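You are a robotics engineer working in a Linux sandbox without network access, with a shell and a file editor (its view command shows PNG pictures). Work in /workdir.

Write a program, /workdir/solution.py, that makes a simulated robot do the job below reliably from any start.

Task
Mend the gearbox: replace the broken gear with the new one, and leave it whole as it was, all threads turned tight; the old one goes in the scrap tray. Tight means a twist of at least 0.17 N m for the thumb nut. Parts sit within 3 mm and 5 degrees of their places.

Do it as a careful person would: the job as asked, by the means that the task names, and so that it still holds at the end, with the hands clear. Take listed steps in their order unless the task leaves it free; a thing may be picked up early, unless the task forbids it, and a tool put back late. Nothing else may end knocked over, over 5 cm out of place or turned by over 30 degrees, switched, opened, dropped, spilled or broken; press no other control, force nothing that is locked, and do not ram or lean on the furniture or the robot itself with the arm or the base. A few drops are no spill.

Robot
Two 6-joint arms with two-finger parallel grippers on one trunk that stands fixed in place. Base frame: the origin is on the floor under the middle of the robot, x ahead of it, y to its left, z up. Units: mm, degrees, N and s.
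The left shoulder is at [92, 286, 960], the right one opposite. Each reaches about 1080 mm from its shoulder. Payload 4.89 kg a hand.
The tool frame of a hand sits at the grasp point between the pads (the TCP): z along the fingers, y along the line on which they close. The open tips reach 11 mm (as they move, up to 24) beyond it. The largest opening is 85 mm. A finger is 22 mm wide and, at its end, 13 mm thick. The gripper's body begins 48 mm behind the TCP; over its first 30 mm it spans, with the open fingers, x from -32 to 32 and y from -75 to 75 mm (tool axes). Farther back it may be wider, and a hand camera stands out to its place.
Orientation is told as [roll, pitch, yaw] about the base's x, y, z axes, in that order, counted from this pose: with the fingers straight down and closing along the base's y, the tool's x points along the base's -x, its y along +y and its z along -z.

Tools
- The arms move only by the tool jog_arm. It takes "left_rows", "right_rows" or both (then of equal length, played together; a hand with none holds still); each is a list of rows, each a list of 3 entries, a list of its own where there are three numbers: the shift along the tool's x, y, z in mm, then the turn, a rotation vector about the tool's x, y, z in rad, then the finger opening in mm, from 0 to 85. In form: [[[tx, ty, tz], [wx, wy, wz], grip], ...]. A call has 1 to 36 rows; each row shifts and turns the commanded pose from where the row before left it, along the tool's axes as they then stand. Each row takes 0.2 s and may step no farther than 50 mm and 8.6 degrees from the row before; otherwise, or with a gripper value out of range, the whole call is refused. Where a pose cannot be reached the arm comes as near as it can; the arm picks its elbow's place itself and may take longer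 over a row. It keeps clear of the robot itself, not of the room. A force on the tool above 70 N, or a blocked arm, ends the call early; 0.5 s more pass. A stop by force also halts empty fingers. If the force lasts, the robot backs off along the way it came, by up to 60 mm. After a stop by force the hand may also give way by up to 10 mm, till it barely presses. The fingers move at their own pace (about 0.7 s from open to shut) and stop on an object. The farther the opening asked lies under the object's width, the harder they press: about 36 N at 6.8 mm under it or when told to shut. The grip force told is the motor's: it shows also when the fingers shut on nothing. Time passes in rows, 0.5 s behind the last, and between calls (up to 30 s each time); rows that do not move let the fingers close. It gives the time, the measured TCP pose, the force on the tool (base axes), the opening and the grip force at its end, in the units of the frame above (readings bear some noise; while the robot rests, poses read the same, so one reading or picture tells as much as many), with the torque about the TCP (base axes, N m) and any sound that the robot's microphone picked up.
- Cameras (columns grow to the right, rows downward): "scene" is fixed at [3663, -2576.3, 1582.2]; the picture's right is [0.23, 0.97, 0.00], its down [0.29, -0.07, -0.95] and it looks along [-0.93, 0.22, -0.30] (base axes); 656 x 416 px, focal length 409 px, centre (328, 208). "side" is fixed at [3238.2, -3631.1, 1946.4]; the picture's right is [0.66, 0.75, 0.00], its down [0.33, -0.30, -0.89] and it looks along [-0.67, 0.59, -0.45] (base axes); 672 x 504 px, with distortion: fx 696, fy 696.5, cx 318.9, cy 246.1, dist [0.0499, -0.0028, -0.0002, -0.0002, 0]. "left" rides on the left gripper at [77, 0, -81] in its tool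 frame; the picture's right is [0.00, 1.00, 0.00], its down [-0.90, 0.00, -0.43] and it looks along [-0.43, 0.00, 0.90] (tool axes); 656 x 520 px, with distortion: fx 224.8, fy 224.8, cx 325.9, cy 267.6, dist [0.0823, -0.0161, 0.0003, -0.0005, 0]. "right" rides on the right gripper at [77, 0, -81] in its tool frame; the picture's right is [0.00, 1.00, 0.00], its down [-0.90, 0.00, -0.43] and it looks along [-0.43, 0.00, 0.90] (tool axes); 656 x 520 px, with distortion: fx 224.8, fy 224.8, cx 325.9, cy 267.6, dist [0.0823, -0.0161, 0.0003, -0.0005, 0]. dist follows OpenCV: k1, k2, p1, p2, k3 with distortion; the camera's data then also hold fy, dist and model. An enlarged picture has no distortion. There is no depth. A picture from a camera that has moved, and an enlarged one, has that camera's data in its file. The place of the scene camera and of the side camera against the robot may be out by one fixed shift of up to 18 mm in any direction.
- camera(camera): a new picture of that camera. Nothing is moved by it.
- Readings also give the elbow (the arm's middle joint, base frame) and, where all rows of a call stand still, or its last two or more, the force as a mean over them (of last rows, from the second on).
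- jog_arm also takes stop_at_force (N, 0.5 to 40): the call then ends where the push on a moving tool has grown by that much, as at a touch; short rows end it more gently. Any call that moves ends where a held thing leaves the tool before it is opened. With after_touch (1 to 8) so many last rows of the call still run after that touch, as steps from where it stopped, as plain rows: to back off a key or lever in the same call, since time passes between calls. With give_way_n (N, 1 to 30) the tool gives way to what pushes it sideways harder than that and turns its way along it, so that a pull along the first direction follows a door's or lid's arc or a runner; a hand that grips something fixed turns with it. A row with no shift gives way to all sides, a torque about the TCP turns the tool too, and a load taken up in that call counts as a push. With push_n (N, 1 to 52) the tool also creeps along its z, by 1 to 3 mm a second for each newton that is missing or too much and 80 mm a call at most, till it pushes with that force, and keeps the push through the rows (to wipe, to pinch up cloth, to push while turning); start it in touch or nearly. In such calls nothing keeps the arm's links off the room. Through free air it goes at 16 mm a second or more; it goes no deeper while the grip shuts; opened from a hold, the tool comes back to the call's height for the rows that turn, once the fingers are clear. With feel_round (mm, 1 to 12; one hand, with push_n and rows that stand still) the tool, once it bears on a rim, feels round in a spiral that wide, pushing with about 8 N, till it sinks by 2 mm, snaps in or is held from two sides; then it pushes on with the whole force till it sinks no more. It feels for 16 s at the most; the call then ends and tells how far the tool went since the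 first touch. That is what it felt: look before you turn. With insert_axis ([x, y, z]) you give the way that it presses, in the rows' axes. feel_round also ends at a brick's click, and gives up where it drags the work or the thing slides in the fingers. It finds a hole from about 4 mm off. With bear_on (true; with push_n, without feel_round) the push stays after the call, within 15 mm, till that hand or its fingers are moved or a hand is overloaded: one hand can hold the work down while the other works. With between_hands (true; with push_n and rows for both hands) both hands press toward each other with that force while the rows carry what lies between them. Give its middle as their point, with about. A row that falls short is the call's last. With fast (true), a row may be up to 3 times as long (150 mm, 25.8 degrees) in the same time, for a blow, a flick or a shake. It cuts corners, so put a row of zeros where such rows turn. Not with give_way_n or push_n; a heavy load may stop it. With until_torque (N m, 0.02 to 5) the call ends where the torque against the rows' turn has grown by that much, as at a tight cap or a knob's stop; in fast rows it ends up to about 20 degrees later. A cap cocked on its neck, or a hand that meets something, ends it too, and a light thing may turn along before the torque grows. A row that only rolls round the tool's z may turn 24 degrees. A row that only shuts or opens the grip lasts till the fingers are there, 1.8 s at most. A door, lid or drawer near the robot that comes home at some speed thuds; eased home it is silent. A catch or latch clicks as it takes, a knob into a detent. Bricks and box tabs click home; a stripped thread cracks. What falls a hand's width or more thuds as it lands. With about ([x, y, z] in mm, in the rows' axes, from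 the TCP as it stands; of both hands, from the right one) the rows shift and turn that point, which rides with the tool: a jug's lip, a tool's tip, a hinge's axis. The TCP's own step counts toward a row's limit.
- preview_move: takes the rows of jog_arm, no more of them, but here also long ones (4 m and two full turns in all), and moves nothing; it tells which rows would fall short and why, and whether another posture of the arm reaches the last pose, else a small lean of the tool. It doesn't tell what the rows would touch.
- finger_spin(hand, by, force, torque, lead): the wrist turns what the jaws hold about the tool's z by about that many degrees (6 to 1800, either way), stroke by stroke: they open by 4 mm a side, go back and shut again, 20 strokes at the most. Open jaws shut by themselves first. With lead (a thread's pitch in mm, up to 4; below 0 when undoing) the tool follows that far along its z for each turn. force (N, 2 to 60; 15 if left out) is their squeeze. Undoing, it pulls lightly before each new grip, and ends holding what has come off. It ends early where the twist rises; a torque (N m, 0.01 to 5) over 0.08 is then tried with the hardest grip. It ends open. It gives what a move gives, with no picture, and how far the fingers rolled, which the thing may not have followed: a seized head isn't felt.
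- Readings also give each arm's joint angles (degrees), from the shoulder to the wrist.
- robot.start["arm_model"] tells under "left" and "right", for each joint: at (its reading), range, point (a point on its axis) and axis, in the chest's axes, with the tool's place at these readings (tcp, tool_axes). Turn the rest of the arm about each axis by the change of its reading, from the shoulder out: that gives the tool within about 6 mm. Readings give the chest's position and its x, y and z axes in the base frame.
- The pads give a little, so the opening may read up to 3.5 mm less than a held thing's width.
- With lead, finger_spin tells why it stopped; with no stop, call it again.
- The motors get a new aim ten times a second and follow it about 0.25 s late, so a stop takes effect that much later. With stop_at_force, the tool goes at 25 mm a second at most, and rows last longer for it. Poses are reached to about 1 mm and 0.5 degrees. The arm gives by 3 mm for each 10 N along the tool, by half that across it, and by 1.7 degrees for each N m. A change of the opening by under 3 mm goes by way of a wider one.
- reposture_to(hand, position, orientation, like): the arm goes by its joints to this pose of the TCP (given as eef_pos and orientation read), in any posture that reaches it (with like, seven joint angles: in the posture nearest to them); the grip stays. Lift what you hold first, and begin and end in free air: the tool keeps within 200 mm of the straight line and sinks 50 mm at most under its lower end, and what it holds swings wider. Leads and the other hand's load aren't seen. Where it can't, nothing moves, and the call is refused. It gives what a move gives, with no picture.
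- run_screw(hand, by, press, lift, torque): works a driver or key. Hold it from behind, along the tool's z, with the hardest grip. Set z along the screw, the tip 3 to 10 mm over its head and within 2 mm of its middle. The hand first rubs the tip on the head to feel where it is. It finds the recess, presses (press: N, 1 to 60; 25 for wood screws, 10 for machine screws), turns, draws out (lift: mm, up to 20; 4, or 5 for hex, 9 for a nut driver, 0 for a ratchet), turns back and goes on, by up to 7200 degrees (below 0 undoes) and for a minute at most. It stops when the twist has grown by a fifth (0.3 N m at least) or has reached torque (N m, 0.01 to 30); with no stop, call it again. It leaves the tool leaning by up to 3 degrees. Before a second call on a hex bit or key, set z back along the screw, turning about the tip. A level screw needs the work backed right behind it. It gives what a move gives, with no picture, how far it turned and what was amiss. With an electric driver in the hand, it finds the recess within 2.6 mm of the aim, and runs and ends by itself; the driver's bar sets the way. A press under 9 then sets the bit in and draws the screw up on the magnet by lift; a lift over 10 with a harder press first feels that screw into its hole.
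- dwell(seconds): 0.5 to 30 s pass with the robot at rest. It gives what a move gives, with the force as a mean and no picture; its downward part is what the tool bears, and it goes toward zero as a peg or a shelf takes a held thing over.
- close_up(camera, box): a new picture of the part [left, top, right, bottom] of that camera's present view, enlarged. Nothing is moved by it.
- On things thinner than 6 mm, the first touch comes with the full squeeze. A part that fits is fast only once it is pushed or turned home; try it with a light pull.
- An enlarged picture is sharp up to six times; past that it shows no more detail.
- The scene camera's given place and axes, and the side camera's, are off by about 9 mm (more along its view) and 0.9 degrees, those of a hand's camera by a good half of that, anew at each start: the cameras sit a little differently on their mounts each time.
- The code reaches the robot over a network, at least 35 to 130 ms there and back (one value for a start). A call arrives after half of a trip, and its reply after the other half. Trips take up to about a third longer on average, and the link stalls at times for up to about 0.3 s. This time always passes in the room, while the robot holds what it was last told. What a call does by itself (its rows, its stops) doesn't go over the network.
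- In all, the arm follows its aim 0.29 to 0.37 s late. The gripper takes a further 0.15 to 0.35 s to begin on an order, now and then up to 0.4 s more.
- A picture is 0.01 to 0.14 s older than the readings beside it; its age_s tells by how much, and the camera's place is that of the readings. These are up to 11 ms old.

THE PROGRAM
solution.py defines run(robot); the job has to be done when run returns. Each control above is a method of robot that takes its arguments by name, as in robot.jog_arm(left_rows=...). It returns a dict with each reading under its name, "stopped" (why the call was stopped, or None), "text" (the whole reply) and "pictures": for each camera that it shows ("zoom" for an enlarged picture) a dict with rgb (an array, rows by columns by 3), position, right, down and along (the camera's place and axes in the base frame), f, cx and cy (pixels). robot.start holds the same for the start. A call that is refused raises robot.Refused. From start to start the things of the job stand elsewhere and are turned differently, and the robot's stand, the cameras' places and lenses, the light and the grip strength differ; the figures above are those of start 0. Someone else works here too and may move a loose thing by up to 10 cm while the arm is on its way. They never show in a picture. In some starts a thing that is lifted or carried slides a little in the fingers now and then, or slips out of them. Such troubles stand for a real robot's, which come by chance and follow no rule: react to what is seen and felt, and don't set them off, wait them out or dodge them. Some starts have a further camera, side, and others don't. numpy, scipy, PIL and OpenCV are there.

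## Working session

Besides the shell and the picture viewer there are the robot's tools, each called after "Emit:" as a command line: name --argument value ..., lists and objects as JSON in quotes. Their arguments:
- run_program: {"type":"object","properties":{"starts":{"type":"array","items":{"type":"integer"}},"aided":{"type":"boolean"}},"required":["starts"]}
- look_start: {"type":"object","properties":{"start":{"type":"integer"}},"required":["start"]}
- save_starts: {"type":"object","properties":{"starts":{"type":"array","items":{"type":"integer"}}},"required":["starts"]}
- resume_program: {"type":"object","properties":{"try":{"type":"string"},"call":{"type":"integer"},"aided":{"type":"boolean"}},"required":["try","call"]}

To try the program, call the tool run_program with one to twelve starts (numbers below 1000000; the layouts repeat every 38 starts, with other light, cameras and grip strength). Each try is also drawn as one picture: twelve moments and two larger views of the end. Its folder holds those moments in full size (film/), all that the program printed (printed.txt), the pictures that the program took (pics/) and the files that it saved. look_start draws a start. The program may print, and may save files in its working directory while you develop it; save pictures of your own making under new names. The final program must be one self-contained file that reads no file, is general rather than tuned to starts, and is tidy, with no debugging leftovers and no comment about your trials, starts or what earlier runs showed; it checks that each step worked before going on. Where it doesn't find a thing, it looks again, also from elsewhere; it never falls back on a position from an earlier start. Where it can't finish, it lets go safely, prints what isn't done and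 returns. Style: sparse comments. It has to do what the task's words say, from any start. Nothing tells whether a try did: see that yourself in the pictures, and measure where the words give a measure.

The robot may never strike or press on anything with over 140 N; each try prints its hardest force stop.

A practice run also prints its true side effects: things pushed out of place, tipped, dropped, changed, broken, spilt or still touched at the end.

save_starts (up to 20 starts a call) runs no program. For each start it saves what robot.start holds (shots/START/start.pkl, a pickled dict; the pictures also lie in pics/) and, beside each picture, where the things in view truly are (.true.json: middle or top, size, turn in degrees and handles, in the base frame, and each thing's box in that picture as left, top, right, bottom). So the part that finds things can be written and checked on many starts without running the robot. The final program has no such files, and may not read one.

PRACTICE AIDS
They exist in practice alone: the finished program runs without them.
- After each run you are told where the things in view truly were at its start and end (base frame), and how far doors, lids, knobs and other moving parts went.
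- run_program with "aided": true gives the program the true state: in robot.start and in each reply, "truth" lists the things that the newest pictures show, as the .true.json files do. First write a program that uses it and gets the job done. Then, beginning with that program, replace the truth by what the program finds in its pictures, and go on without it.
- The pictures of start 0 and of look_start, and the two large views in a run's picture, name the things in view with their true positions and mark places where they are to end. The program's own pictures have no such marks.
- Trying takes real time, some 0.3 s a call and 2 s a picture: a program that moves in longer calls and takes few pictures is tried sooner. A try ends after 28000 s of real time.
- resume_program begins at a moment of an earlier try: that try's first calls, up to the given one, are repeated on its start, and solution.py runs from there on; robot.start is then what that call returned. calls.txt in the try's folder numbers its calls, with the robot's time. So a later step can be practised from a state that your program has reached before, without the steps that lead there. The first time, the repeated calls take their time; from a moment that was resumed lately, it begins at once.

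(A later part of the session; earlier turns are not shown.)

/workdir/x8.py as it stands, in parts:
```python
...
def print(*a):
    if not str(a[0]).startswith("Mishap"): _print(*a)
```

Emit:
run_program --starts '[136,137,138,139,140,141,142,143,144,145,146,147]'

```text
start 136: the program ran to its end; ended at 1123 s after 209 calls; force stops 0; side effects: none; picture: runs/046_start136/film.png
truly, at the start (base frame, mm): small gear middle [840.0, 86.0, 842.0], turned -72.0 degrees; small gear middle [840.0, 13.0, 842.0], turned -72.0 degrees; new gear middle [692.0, 210.0, 747.0], turned -165.0 degrees; gear cover middle [840.0, 50.0, 860.0], turned -90.0 degrees; thumb nut middle [840.0, -18.0, 862.0], turned -90.0 degrees; broken gear middle [840.0, 50.0, 842.0], turned -90.0 degrees; scrap top [946.0, 351.0, 744.0], turned -122.0 degrees
truly, at the end (base frame, mm): small gear middle [840.0, 86.0, 842.0], turned -72.0 degrees; small gear middle [840.0, 13.0, 842.0], turned -72.0 degrees; new gear middle [840.0, 50.0, 842.0], turned 116.0 degrees; gear cover middle [840.0, 49.0, 860.0], turned -90.0 degrees; thumb nut middle [840.0, 118.0, 862.0], turned -128.0 degrees; thumb nut middle [840.0, -18.0, 862.0], turned -97.0 degrees; broken gear middle [947.0, 350.0, 751.0], turned -1.0 degrees; scrap top [946.0, 351.0, 744.0], turned -122.0 degrees
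Mishap: the thumb nut does not go in as it is held
The gearbox is mended.

start 137: the program ran to its end; ended at 1102 s after 190 calls; force stops 0; side effects: none; picture: runs/046_start137/film.png
truly, at the start (base frame, mm): small gear middle [790.0, 36.0, 842.0], turned -72.0 degrees; small gear middle [790.0, -37.0, 842.0], turned -72.0 degrees; new gear middle [883.0, -201.0, 747.0], turned 0.0 degrees; gear cover middle [790.0, 0.0, 860.0], turned -90.0 degrees; thumb nut middle [790.0, 68.0, 862.0], turned -90.0 degrees; thumb nut middle [790.0, -68.0, 862.0], turned -90.0 degrees; broken gear middle [790.0, 0.0, 842.0], turned -90.0 degrees; scrap top [814.0, 226.0, 744.0], turned -108.0 degrees; orange ball middle [748.0, -270.0, 765.0], turned -172.0 degrees; ball dish middle [748.0, -270.0, 749.0], turned -75.0 degrees
truly, at the end (base frame, mm): small gear middle [790.0, 36.0, 842.0], turned -72.0 degrees; small gear middle [790.0, -37.0, 842.0], turned -72.0 degrees; new gear middle [790.0, -1.0, 842.0], turned 90.0 degrees; gear cover middle [791.0, 0.0, 860.0], turned -90.0 degrees; thumb nut middle [790.0, 68.0, 862.0], turned 178.0 degrees; thumb nut middle [790.0, -68.0, 862.0], turned -153.0 degrees; broken gear middle [815.0, 225.0, 751.0], turned 0.0 degrees; scrap top [814.0, 226.0, 744.0], turned -108.0 degrees
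The gearbox is mended.

start 138: the program ran to its end; ended at 1091 s after 196 calls; force stops 0; side effects: none; picture: runs/046_start138/film.png
truly, at the start (base frame, mm): small gear middle [790.0, 87.0, 842.0], turned -72.0 degrees; small gear middle [790.0, 13.0, 842.0], turned -72.0 degrees; new gear middle [707.0, 23.0, 747.0], turned -111.0 degrees; gear cover middle [790.0, 50.0, 860.0], turned -90.0 degrees; thumb nut middle [790.0, 118.0, 862.0], turned -90.0 degrees; thumb nut middle [790.0, -18.0, 862.0], turned -90.0 degrees; broken gear middle [790.0, 50.0, 842.0], turned -90.0 degrees; scrap top [769.0, 289.0, 744.0], turned -121.0 degrees; scrap tray middle [769.0, 289.0, 754.0], turned -121.0 degrees
truly, at the end (base frame, mm): small gear middle [790.0, 87.0, 842.0], turned -72.0 degrees; small gear middle [790.0, 13.0, 842.0], turned -72.0 degrees; new gear middle [790.0, 50.0, 842.0], turned 167.0 degrees; gear cover middle [789.0, 50.0, 860.0], turned -90.0 degrees; thumb nut middle [790.0, 118.0, 862.0], turned 178.0 degrees; thumb nut middle [790.0, -18.0, 862.0], turned -62.0 degrees; broken gear middle [766.0, 287.0, 751.0], turned -149.0 degrees; scrap top [769.0, 289.0, 744.0], turned -121.0 degrees
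The gearbox is mended.

start 139: the program ran to its end; ended at 1070 s after 185 calls; force stops 0; side effects: none; picture: runs/046_start139/film.png
truly, at the start (base frame, mm): small gear middle [840.0, -87.0, 842.0], turned -72.0 degrees; new gear middle [736.0, -171.0, 747.0], turned -12.0 degrees; gear cover middle [840.0, -50.0, 860.0], turned -90.0 degrees; thumb nut middle [840.0, 18.0, 862.0], turned -90.0 degrees; thumb nut middle [840.0, -118.0, 862.0], turned -90.0 degrees; broken gear middle [840.0, -50.0, 842.0], turned -90.0 degrees; scrap top [891.0, 140.0, 744.0], turned -96.0 degrees; orange ball middle [884.0, -309.0, 765.0], turned -169.0 degrees
truly, at the end (base frame, mm): small gear middle [840.0, -14.0, 842.0], turned -72.0 degrees; small gear middle [840.0, -87.0, 842.0], turned -72.0 degrees; new gear middle [840.0, -50.0, 842.0], turned 65.0 degrees; gear cover middle [840.0, -50.0, 860.0], turned -90.0 degrees; thumb nut middle [840.0, 18.0, 862.0], turned -153.0 degrees; thumb nut middle [840.0, -118.0, 862.0], turned -122.0 degrees; broken gear middle [892.0, 137.0, 751.0], turned -152.0 degrees; scrap top [891.0, 140.0, 744.0], turned -96.0 degrees
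The gearbox is mended.

start 140: the program ran to its end; ended at 1120 s after 192 calls; force stops 0; side effects: none; picture: runs/046_start140/film.png
truly, at the start (base frame, mm): small gear middle [840.0, -114.0, 842.0], turned -72.0 degrees; small gear middle [840.0, -187.0, 842.0], turned -72.0 degrees; new gear middle [710.0, -152.0, 747.0], turned 1.0 degrees; gear cover middle [840.0, -150.0, 860.0], turned -90.0 degrees; thumb nut middle [840.0, -218.0, 862.0], turned -90.0 degrees; broken gear middle [840.0, -150.0, 842.0], turned -90.0 degrees; scrap top [765.0, 125.0, 744.0], turned -92.0 degrees; scrap tray middle [765.0, 125.0, 754.0], turned -92.0 degrees; orange ball middle [812.0, -352.0, 765.0], turned 161.0 degrees
truly, at the end (base frame, mm): small gear middle [840.0, -114.0, 842.0], turned -72.0 degrees; small gear middle [840.0, -187.0, 842.0], turned -72.0 degrees; new gear middle [840.0, -150.0, 842.0], turned 64.0 degrees; gear cover middle [839.0, -151.0, 860.0], turned -90.0 degrees; thumb nut middle [840.0, -82.0, 862.0], turned -101.0 degrees; thumb nut middle [840.0, -218.0, 862.0], turned -94.0 degrees; broken gear middle [768.0, 126.0, 751.0], turned -179.0 degrees; scrap top [765.0, 125.0, 744.0], turned -92.0 degrees
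The gearbox is mended.

start 141: the program ran to its end; ended at 1094 s after 199 calls; force stops 0; side effects: none; picture: runs/046_start141/film.png
truly, at the start (base frame, mm): small gear middle [790.0, 37.0, 842.0], turned -72.0 degrees; small gear middle [790.0, -37.0, 842.0], turned -72.0 degrees; new gear middle [838.0, -143.0, 747.0], turned 94.0 degrees; gear cover middle [790.0, 0.0, 860.0], turned -90.0 degrees; thumb nut middle [790.0, 68.0, 862.0], turned -90.0 degrees; thumb nut middle [790.0, -68.0, 862.0], turned -90.0 degrees; broken gear middle [790.0, 0.0, 842.0], turned -90.0 degrees; scrap top [865.0, 262.0, 744.0], turned -105.0 degrees; scrap tray middle [865.0, 262.0, 754.0], turned -105.0 degrees
truly, at the end (base frame, mm): small gear middle [790.0, 37.0, 842.0], turned -72.0 degrees; small gear middle [790.0, -37.0, 842.0], turned -72.0 degrees; new gear middle [790.0, 0.0, 842.0], turned 91.0 degrees; gear cover middle [790.0, 0.0, 860.0], turned -90.0 degrees; thumb nut middle [790.0, 68.0, 862.0], turned -125.0 degrees; thumb nut middle [790.0, -68.0, 862.0], turned -92.0 degrees; broken gear middle [866.0, 259.0, 751.0], turned -157.0 degrees; scrap top [865.0, 262.0, 744.0], turned -105.0 degrees
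Mishap: the cover slipped out of the fingers
The gearbox is mended.

start 142: the program ran to its end; ended at 1090 s after 182 calls; force stops 0; side effects: none; picture: runs/046_start142/film.png
truly, at the start (base frame, mm): small gear middle [840.0, 87.0, 842.0], turned -72.0 degrees; small gear middle [840.0, 13.0, 842.0], turned -72.0 degrees; new gear middle [700.0, 216.0, 747.0], turned 100.0 degrees; gear cover middle [840.0, 50.0, 860.0], turned -90.0 degrees; thumb nut middle [840.0, 118.0, 862.0], turned -90.0 degrees; thumb nut middle [840.0, -18.0, 862.0], turned -90.0 degrees; broken gear middle [840.0, 50.0, 842.0], turned -90.0 degrees; scrap top [1018.0, 275.0, 744.0], turned -112.0 degrees
truly, at the end (base frame, mm): small gear middle [840.0, 87.0, 842.0], turned -72.0 degrees; small gear middle [840.0, 13.0, 842.0], turned -72.0 degrees; new gear middle [840.0, 50.0, 842.0], turned 12.0 degrees; gear cover middle [840.0, 50.0, 860.0], turned -90.0 degrees; thumb nut middle [840.0, 118.0, 862.0], turned -129.0 degrees; thumb nut middle [840.0, -18.0, 862.0], turned -122.0 degrees; broken gear middle [1021.0, 275.0, 751.0], turned 0.0 degrees; scrap top [1018.0, 275.0, 744.0], turned -112.0 degrees
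The gearbox is mended.

start 143: the program ran to its end; ended at 1155 s after 211 calls; force stops 0; side effects: none; picture: runs/046_start143/film.png
truly, at the start (base frame, mm): small gear middle [790.0, 86.0, 842.0], turned -72.0 degrees; small gear middle [790.0, 13.0, 842.0], turned -72.0 degrees; new gear middle [654.0, -197.0, 747.0], turned 71.0 degrees; gear cover middle [790.0, 50.0, 860.0], turned -90.0 degrees; thumb nut middle [790.0, 118.0, 862.0], turned -90.0 degrees; thumb nut middle [790.0, -18.0, 862.0], turned -90.0 degrees; broken gear middle [790.0, 50.0, 842.0], turned -90.0 degrees; scrap top [804.0, 357.0, 744.0], turned -91.0 degrees; orange ball middle [782.0, -330.0, 765.0], turned 162.0 degrees
truly, at the end (base frame, mm): small gear middle [790.0, 86.0, 842.0], turned -72.0 degrees; small gear middle [790.0, 13.0, 842.0], turned -72.0 degrees; new gear middle [790.0, 49.0, 842.0], turned 142.0 degrees; gear cover middle [790.0, 50.0, 860.0], turned -90.0 degrees; thumb nut middle [790.0, 118.0, 862.0], turned -98.0 degrees; thumb nut middle [790.0, -18.0, 862.0], turned -97.0 degrees; broken gear middle [806.0, 356.0, 751.0], turned -150.0 degrees; scrap top [804.0, 357.0, 744.0], turned -91.0 degrees
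The gearbox is mended.

start 144: the program ran to its end; ended at 1204 s after 226 calls; force stops 0; side effects: none; picture: runs/046_start144/film.png
truly, at the start (base frame, mm): small gear middle [840.0, -14.0, 842.0], turned -72.0 degrees; small gear middle [840.0, -87.0, 842.0], turned -72.0 degrees; new gear middle [777.0, -190.0, 747.0], turned 64.0 degrees; gear cover middle [840.0, -50.0, 860.0], turned -90.0 degrees; thumb nut middle [840.0, 18.0, 862.0], turned -90.0 degrees; thumb nut middle [840.0, -118.0, 862.0], turned -90.0 degrees; broken gear middle [840.0, -50.0, 842.0], turned -90.0 degrees; scrap top [813.0, 129.0, 744.0], turned -59.0 degrees; scrap tray middle [813.0, 129.0, 754.0], turned -59.0 degrees
truly, at the end (base frame, mm): small gear middle [840.0, -14.0, 842.0], turned -72.0 degrees; small gear middle [840.0, -87.0, 842.0], turned -72.0 degrees; new gear middle [840.0, -50.0, 842.0], turned 90.0 degrees; gear cover middle [840.0, -51.0, 860.0], turned -90.0 degrees; thumb nut middle [840.0, 18.0, 862.0], turned -123.0 degrees; thumb nut middle [840.0, -118.0, 862.0], turned -124.0 degrees; broken gear middle [813.0, 129.0, 751.0], turned -120.0 degrees; scrap top [813.0, 129.0, 744.0], turned -59.0 degrees
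Mishap: the thumb nut slipped out of the fingers
The gearbox is mended.

start 145: the program ran to its end; ended at 1099 s after 191 calls; force stops 0; side effects: none; picture: runs/046_start145/film.png
truly, at the start (base frame, mm): small gear middle [790.0, 36.0, 842.0], turned -72.0 degrees; small gear middle [790.0, -37.0, 842.0], turned -72.0 degrees; new gear middle [737.0, -206.0, 747.0], turned 40.0 degrees; gear cover middle [790.0, 0.0, 860.0], turned -90.0 degrees; thumb nut middle [790.0, 68.0, 862.0], turned -90.0 degrees; thumb nut middle [790.0, -68.0, 862.0], turned -90.0 degrees; broken gear middle [790.0, 0.0, 842.0], turned -90.0 degrees; scrap top [777.0, 215.0, 744.0], turned -87.0 degrees; scrap tray middle [777.0, 215.0, 754.0], turned -87.0 degrees
truly, at the end (base frame, mm): small gear middle [790.0, 36.0, 842.0], turned -72.0 degrees; small gear middle [790.0, -37.0, 842.0], turned -72.0 degrees; new gear middle [790.0, 0.0, 842.0], turned 114.0 degrees; gear cover middle [790.0, 0.0, 860.0], turned -91.0 degrees; thumb nut middle [790.0, 68.0, 862.0], turned -150.0 degrees; thumb nut middle [790.0, -68.0, 862.0], turned -124.0 degrees; broken gear middle [780.0, 215.0, 751.0], turned -150.0 degrees; scrap top [777.0, 215.0, 744.0], turned -87.0 degrees
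The gearbox is mended.

start 146: the program ran to its end; ended at 1091 s after 184 calls; force stops 0; side effects: none; picture: runs/046_start146/film.png
truly, at the start (base frame, mm): small gear middle [790.0, -64.0, 842.0], turned -72.0 degrees; small gear middle [790.0, -137.0, 842.0], turned -72.0 degrees; new gear middle [718.0, -139.0, 747.0], turned 124.0 degrees; gear cover middle [790.0, -100.0, 860.0], turned -90.0 degrees; thumb nut middle [790.0, -32.0, 862.0], turned -90.0 degrees; thumb nut middle [790.0, -168.0, 862.0], turned -90.0 degrees; broken gear middle [790.0, -100.0, 842.0], turned -90.0 degrees; scrap top [735.0, 126.0, 744.0], turned -107.0 degrees; scrap tray middle [735.0, 126.0, 754.0], turned -107.0 degrees
truly, at the end (base frame, mm): small gear middle [790.0, -64.0, 842.0], turned -72.0 degrees; small gear middle [790.0, -137.0, 842.0], turned -72.0 degrees; new gear middle [790.0, -100.0, 842.0], turned -141.0 degrees; gear cover middle [790.0, -100.0, 860.0], turned -90.0 degrees; thumb nut middle [790.0, -32.0, 862.0], turned -124.0 degrees; thumb nut middle [790.0, -168.0, 862.0], turned -151.0 degrees; broken gear middle [737.0, 125.0, 751.0], turned -180.0 degrees; scrap top [735.0, 126.0, 744.0], turned -107.0 degrees
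The gearbox is mended.

start 147: the program ran to its end; ended at 1103 s after 188 calls; force stops 0; side effects: none; picture: runs/046_start147/film.png
truly, at the start (base frame, mm): small gear middle [840.0, -37.0, 842.0], turned -72.0 degrees; new gear middle [822.0, -205.0, 747.0], turned -150.0 degrees; gear cover middle [840.0, 0.0, 860.0], turned -90.0 degrees; thumb nut middle [840.0, 68.0, 862.0], turned -90.0 degrees; thumb nut middle [840.0, -68.0, 862.0], turned -90.0 degrees; broken gear middle [840.0, 0.0, 842.0], turned -90.0 degrees; scrap top [793.0, 190.0, 744.0], turned -104.0 degrees; scrap tray middle [793.0, 190.0, 754.0], turned -104.0 degrees
truly, at the end (base frame, mm): small gear middle [840.0, 36.0, 842.0], turned -72.0 degrees; small gear middle [840.0, -37.0, 842.0], turned -72.0 degrees; new gear middle [840.0, 0.0, 842.0], turned -64.0 degrees; gear cover middle [840.0, 0.0, 860.0], turned -90.0 degrees; thumb nut middle [840.0, 68.0, 862.0], turned -123.0 degrees; thumb nut middle [840.0, -68.0, 862.0], turned -121.0 degrees; broken gear middle [795.0, 188.0, 751.0], turned 151.0 degrees; scrap top [792.0, 190.0, 744.0], turned -104.0 degrees
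The gearbox is mended.
```

Emit:
run_program --starts '[148,149]'

```text
start 148: the program ran to its end; ended at 1076 s after 190 calls; force stops 0; side effects: none; picture: runs/047_start148/film.png
truly, at the start (base frame, mm): small gear middle [790.0, 36.0, 842.0], turned -72.0 degrees; small gear middle [790.0, -37.0, 842.0], turned -72.0 degrees; new gear middle [856.0, -196.0, 747.0], turned 158.0 degrees; gear cover middle [790.0, 0.0, 860.0], turned -90.0 degrees; thumb nut middle [790.0, 68.0, 862.0], turned -90.0 degrees; thumb nut middle [790.0, -68.0, 862.0], turned -90.0 degrees; broken gear middle [790.0, 0.0, 842.0], turned -90.0 degrees; scrap top [801.0, 307.0, 744.0], turned -96.0 degrees; scrap tray middle [801.0, 307.0, 754.0], turned -96.0 degrees
truly, at the end (base frame, mm): small gear middle [790.0, 36.0, 842.0], turned -72.0 degrees; small gear middle [790.0, -37.0, 842.0], turned -72.0 degrees; new gear middle [790.0, 0.0, 842.0], turned -116.0 degrees; gear cover middle [790.0, 0.0, 860.0], turned -90.0 degrees; thumb nut middle [790.0, 68.0, 862.0], turned 178.0 degrees; thumb nut middle [790.0, -68.0, 862.0], turned -58.0 degrees; broken gear middle [799.0, 304.0, 751.0], turned -149.0 degrees; scrap top [801.0, 306.0, 744.0], turned -96.0 degrees
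The gearbox is mended.

start 149: the program ran to its end; ended at 1161 s after 218 calls; force stops 0; side effects: none; picture: runs/047_start149/film.png
truly, at the start (base frame, mm): small gear middle [790.0, -14.0, 842.0], turned -72.0 degrees; small gear middle [790.0, -87.0, 842.0], turned -72.0 degrees; new gear middle [693.0, -297.0, 747.0], turned -89.0 degrees; gear cover middle [790.0, -50.0, 860.0], turned -90.0 degrees; thumb nut middle [790.0, 18.0, 862.0], turned -90.0 degrees; thumb nut middle [790.0, -118.0, 862.0], turned -90.0 degrees; broken gear middle [790.0, -50.0, 842.0], turned -90.0 degrees; scrap top [808.0, 206.0, 744.0], turned -107.0 degrees
truly, at the end (base frame, mm): small gear middle [790.0, -14.0, 842.0], turned -72.0 degrees; small gear middle [790.0, -87.0, 842.0], turned -72.0 degrees; new gear middle [790.0, -50.0, 842.0], turned 13.0 degrees; gear cover middle [790.0, -50.0, 860.0], turned -90.0 degrees; thumb nut middle [790.0, 18.0, 862.0], turned -65.0 degrees; thumb nut middle [790.0, -118.0, 862.0], turned -120.0 degrees; broken gear middle [810.0, 206.0, 751.0], turned 1.0 degrees; scrap top [808.0, 206.0, 744.0], turned -107.0 degrees
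Mishap: the thumb nut does not go in as it is held
The gearbox is mended.
```

```bash
cd /workdir && cmp solution.py final_044.py && echo "solution.py is the tested file"; grep -h Mishap runs/04[4-7]_*/printed.txt | sort | uniq -c; echo; grep -l "slipped" runs/04[4-7]_*/printed.txt | wc -l; cat fm.py; for s in 046_start136 047_start149; do echo == $s; grep -n "finger_spin" runs/$s/calls.txt | cut -c1-90 | tail -8; done; sed -n 125,165p runs/046_start136/calls.txt | cut -c1-110
```

```text
solution.py is the tested file
      4 Mishap: the cover slipped out of the fingers
      1 Mishap: the new gear slipped out of the fingers
      1 Mishap: the new gear was not taken: the fingers missed it
      2 Mishap: the thumb nut does not go in as it is held
      4 Mishap: the thumb nut slipped out of the fingers
      1 Mishap: the thumb nut was not taken: the fingers missed it

7
"""fm.py RUN_startN out lo hi [cols w] : montage of the program's pictures between two call numbers"""
import glob,sys
from PIL import Image, ImageDraw
def P(r):
    ks=[int(l.split()[0]) for l in open(r+'/calls.txt') if l.split()[-1] in('camera','close_up')]
    fs=[f for f in sorted(glob.glob(r+'/pics/*.png')) if '/000_' not in f]
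    return dict(zip(ks,fs))
if __name__=='__main__':
    r,out,lo,hi=sys.argv[1:5]; cols=int(sys.argv[5]) if sys.argv[5:] else 5; w=int(sys.argv[6]) if sys.argv[6:] else 300; h=int(w*.8)
    tiles=[]
    for k,f in P('runs/'+r).items():
        if int(lo)<=k<=int(hi):
            im=Image.open(f).convert('RGB').rotate(180); s=min(w/im.width,h/im.height); im=im.resize((int(im.width*s),int(im.height*s)),Image.LANCZOS)
            t=Image.new('RGB',(w,h)); t.paste(im); ImageDraw.Draw(t).text((3,3),f"{k} {f.split('_')[-1][:-4]}",fill=(255,255,0)); tiles.append(t)
    o=Image.new('RGB',(w*cols,h*((len(tiles)+cols-1)//cols)))
    for i,t in enumerate(tiles): o.paste(t,(w*(i%cols),h*(i//cols)))
    o.save(out,quality=88); print(len(tiles))
== 046_start136
59:59 436.8 s finger_spin
60:60 496.9 s finger_spin
168:168 789.2 s finger_spin
169:169 853.4 s finger_spin
170:170 889.6 s finger_spin
194:194 1002.6 s finger_spin
195:195 1066.5 s finger_spin
196:196 1102.1 s finger_spin
== 047_start149
62:62 448.0 s finger_spin
63:63 510.9 s finger_spin
174:174 821.7 s finger_spin
175:175 884.9 s finger_spin
176:176 921.3 s finger_spin
204:204 1039.0 s finger_spin
205:205 1104.3 s finger_spin
206:206 1140.8 s finger_spin
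125 628.4 s jog_arm
126 630.2 s jog_arm
127 632.8 s jog_arm
128 632.9 s close_up
129 640.1 s jog_arm
130 640.2 s close_up
131 641.6 s jog_arm
132 643.3 s jog_arm
133 645.0 s jog_arm
134 646.3 s jog_arm
135 647.4 s jog_arm
136 651.3 s jog_arm
137 651.4 s close_up
138 656.9 s jog_arm
139 657.0 s close_up
140 657.3 s camera
141 658.6 s jog_arm
142 661.7 s jog_arm
143 663.1 s jog_arm
144 664.7 s jog_arm
145 665.7 s jog_arm
146 667.2 s jog_arm
147 669.9 s jog_arm
148 670.0 s camera
149 673.4 s jog_arm
150 673.5 s close_up
151 677.2 s jog_arm
152 677.3 s close_up
153 681.3 s jog_arm
154 681.3 s close_up
155 704.0 s jog_arm
156 704.1 s close_up
157 705.5 s jog_arm
158 707.2 s jog_arm
159 708.9 s jog_arm
160 710.2 s jog_arm
161 711.3 s jog_arm
162 715.2 s jog_arm
163 715.3 s close_up
164 717.5 s jog_arm
165 720.4 s jog_arm
```

```bash
cd /workdir && python fm.py 046_start136 v/a.jpg 137 163 4 300 && python fm.py 047_start149 v/b.jpg 136 209 5 240 && python - <<'EOF'
from PIL import Image
a,b=Image.open('/workdir/v/a.jpg'),Image.open('/workdir/v/b.jpg')
o=Image.new('RGB',(1200,a.height+b.height)); o.paste(a); o.paste(b,(0,a.height)); o.save('/workdir/v/ab.jpg',quality=88); print(o.size)
EOF
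```

```text
9
12
(1200, 1296)
```

View /workdir/v/ab.jpg

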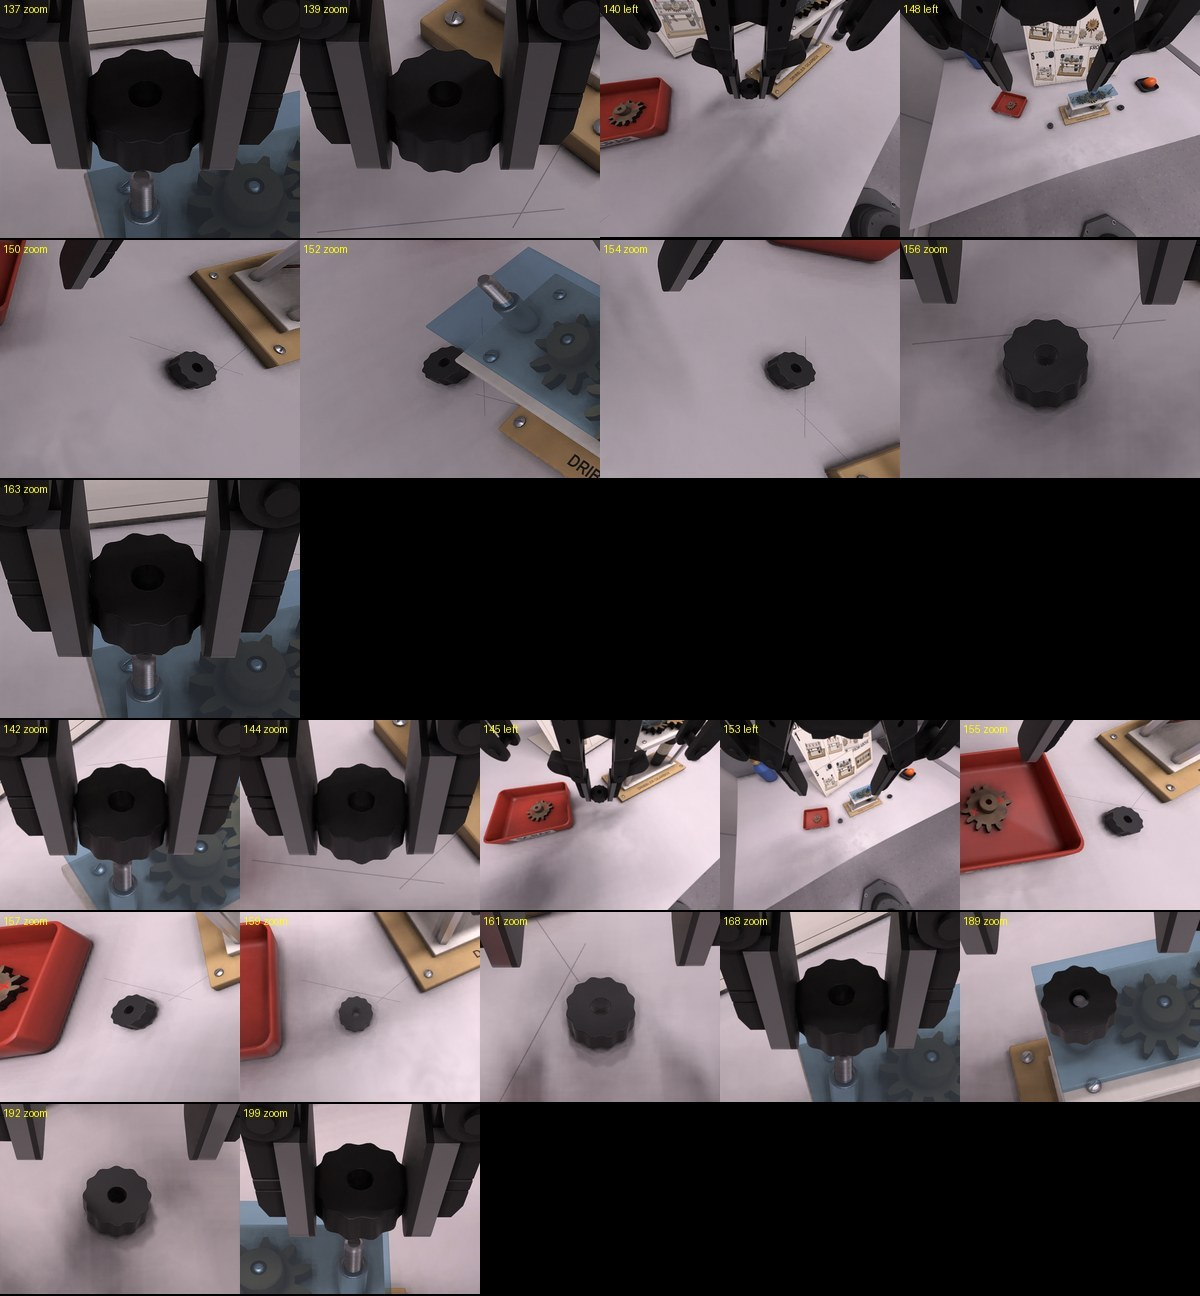

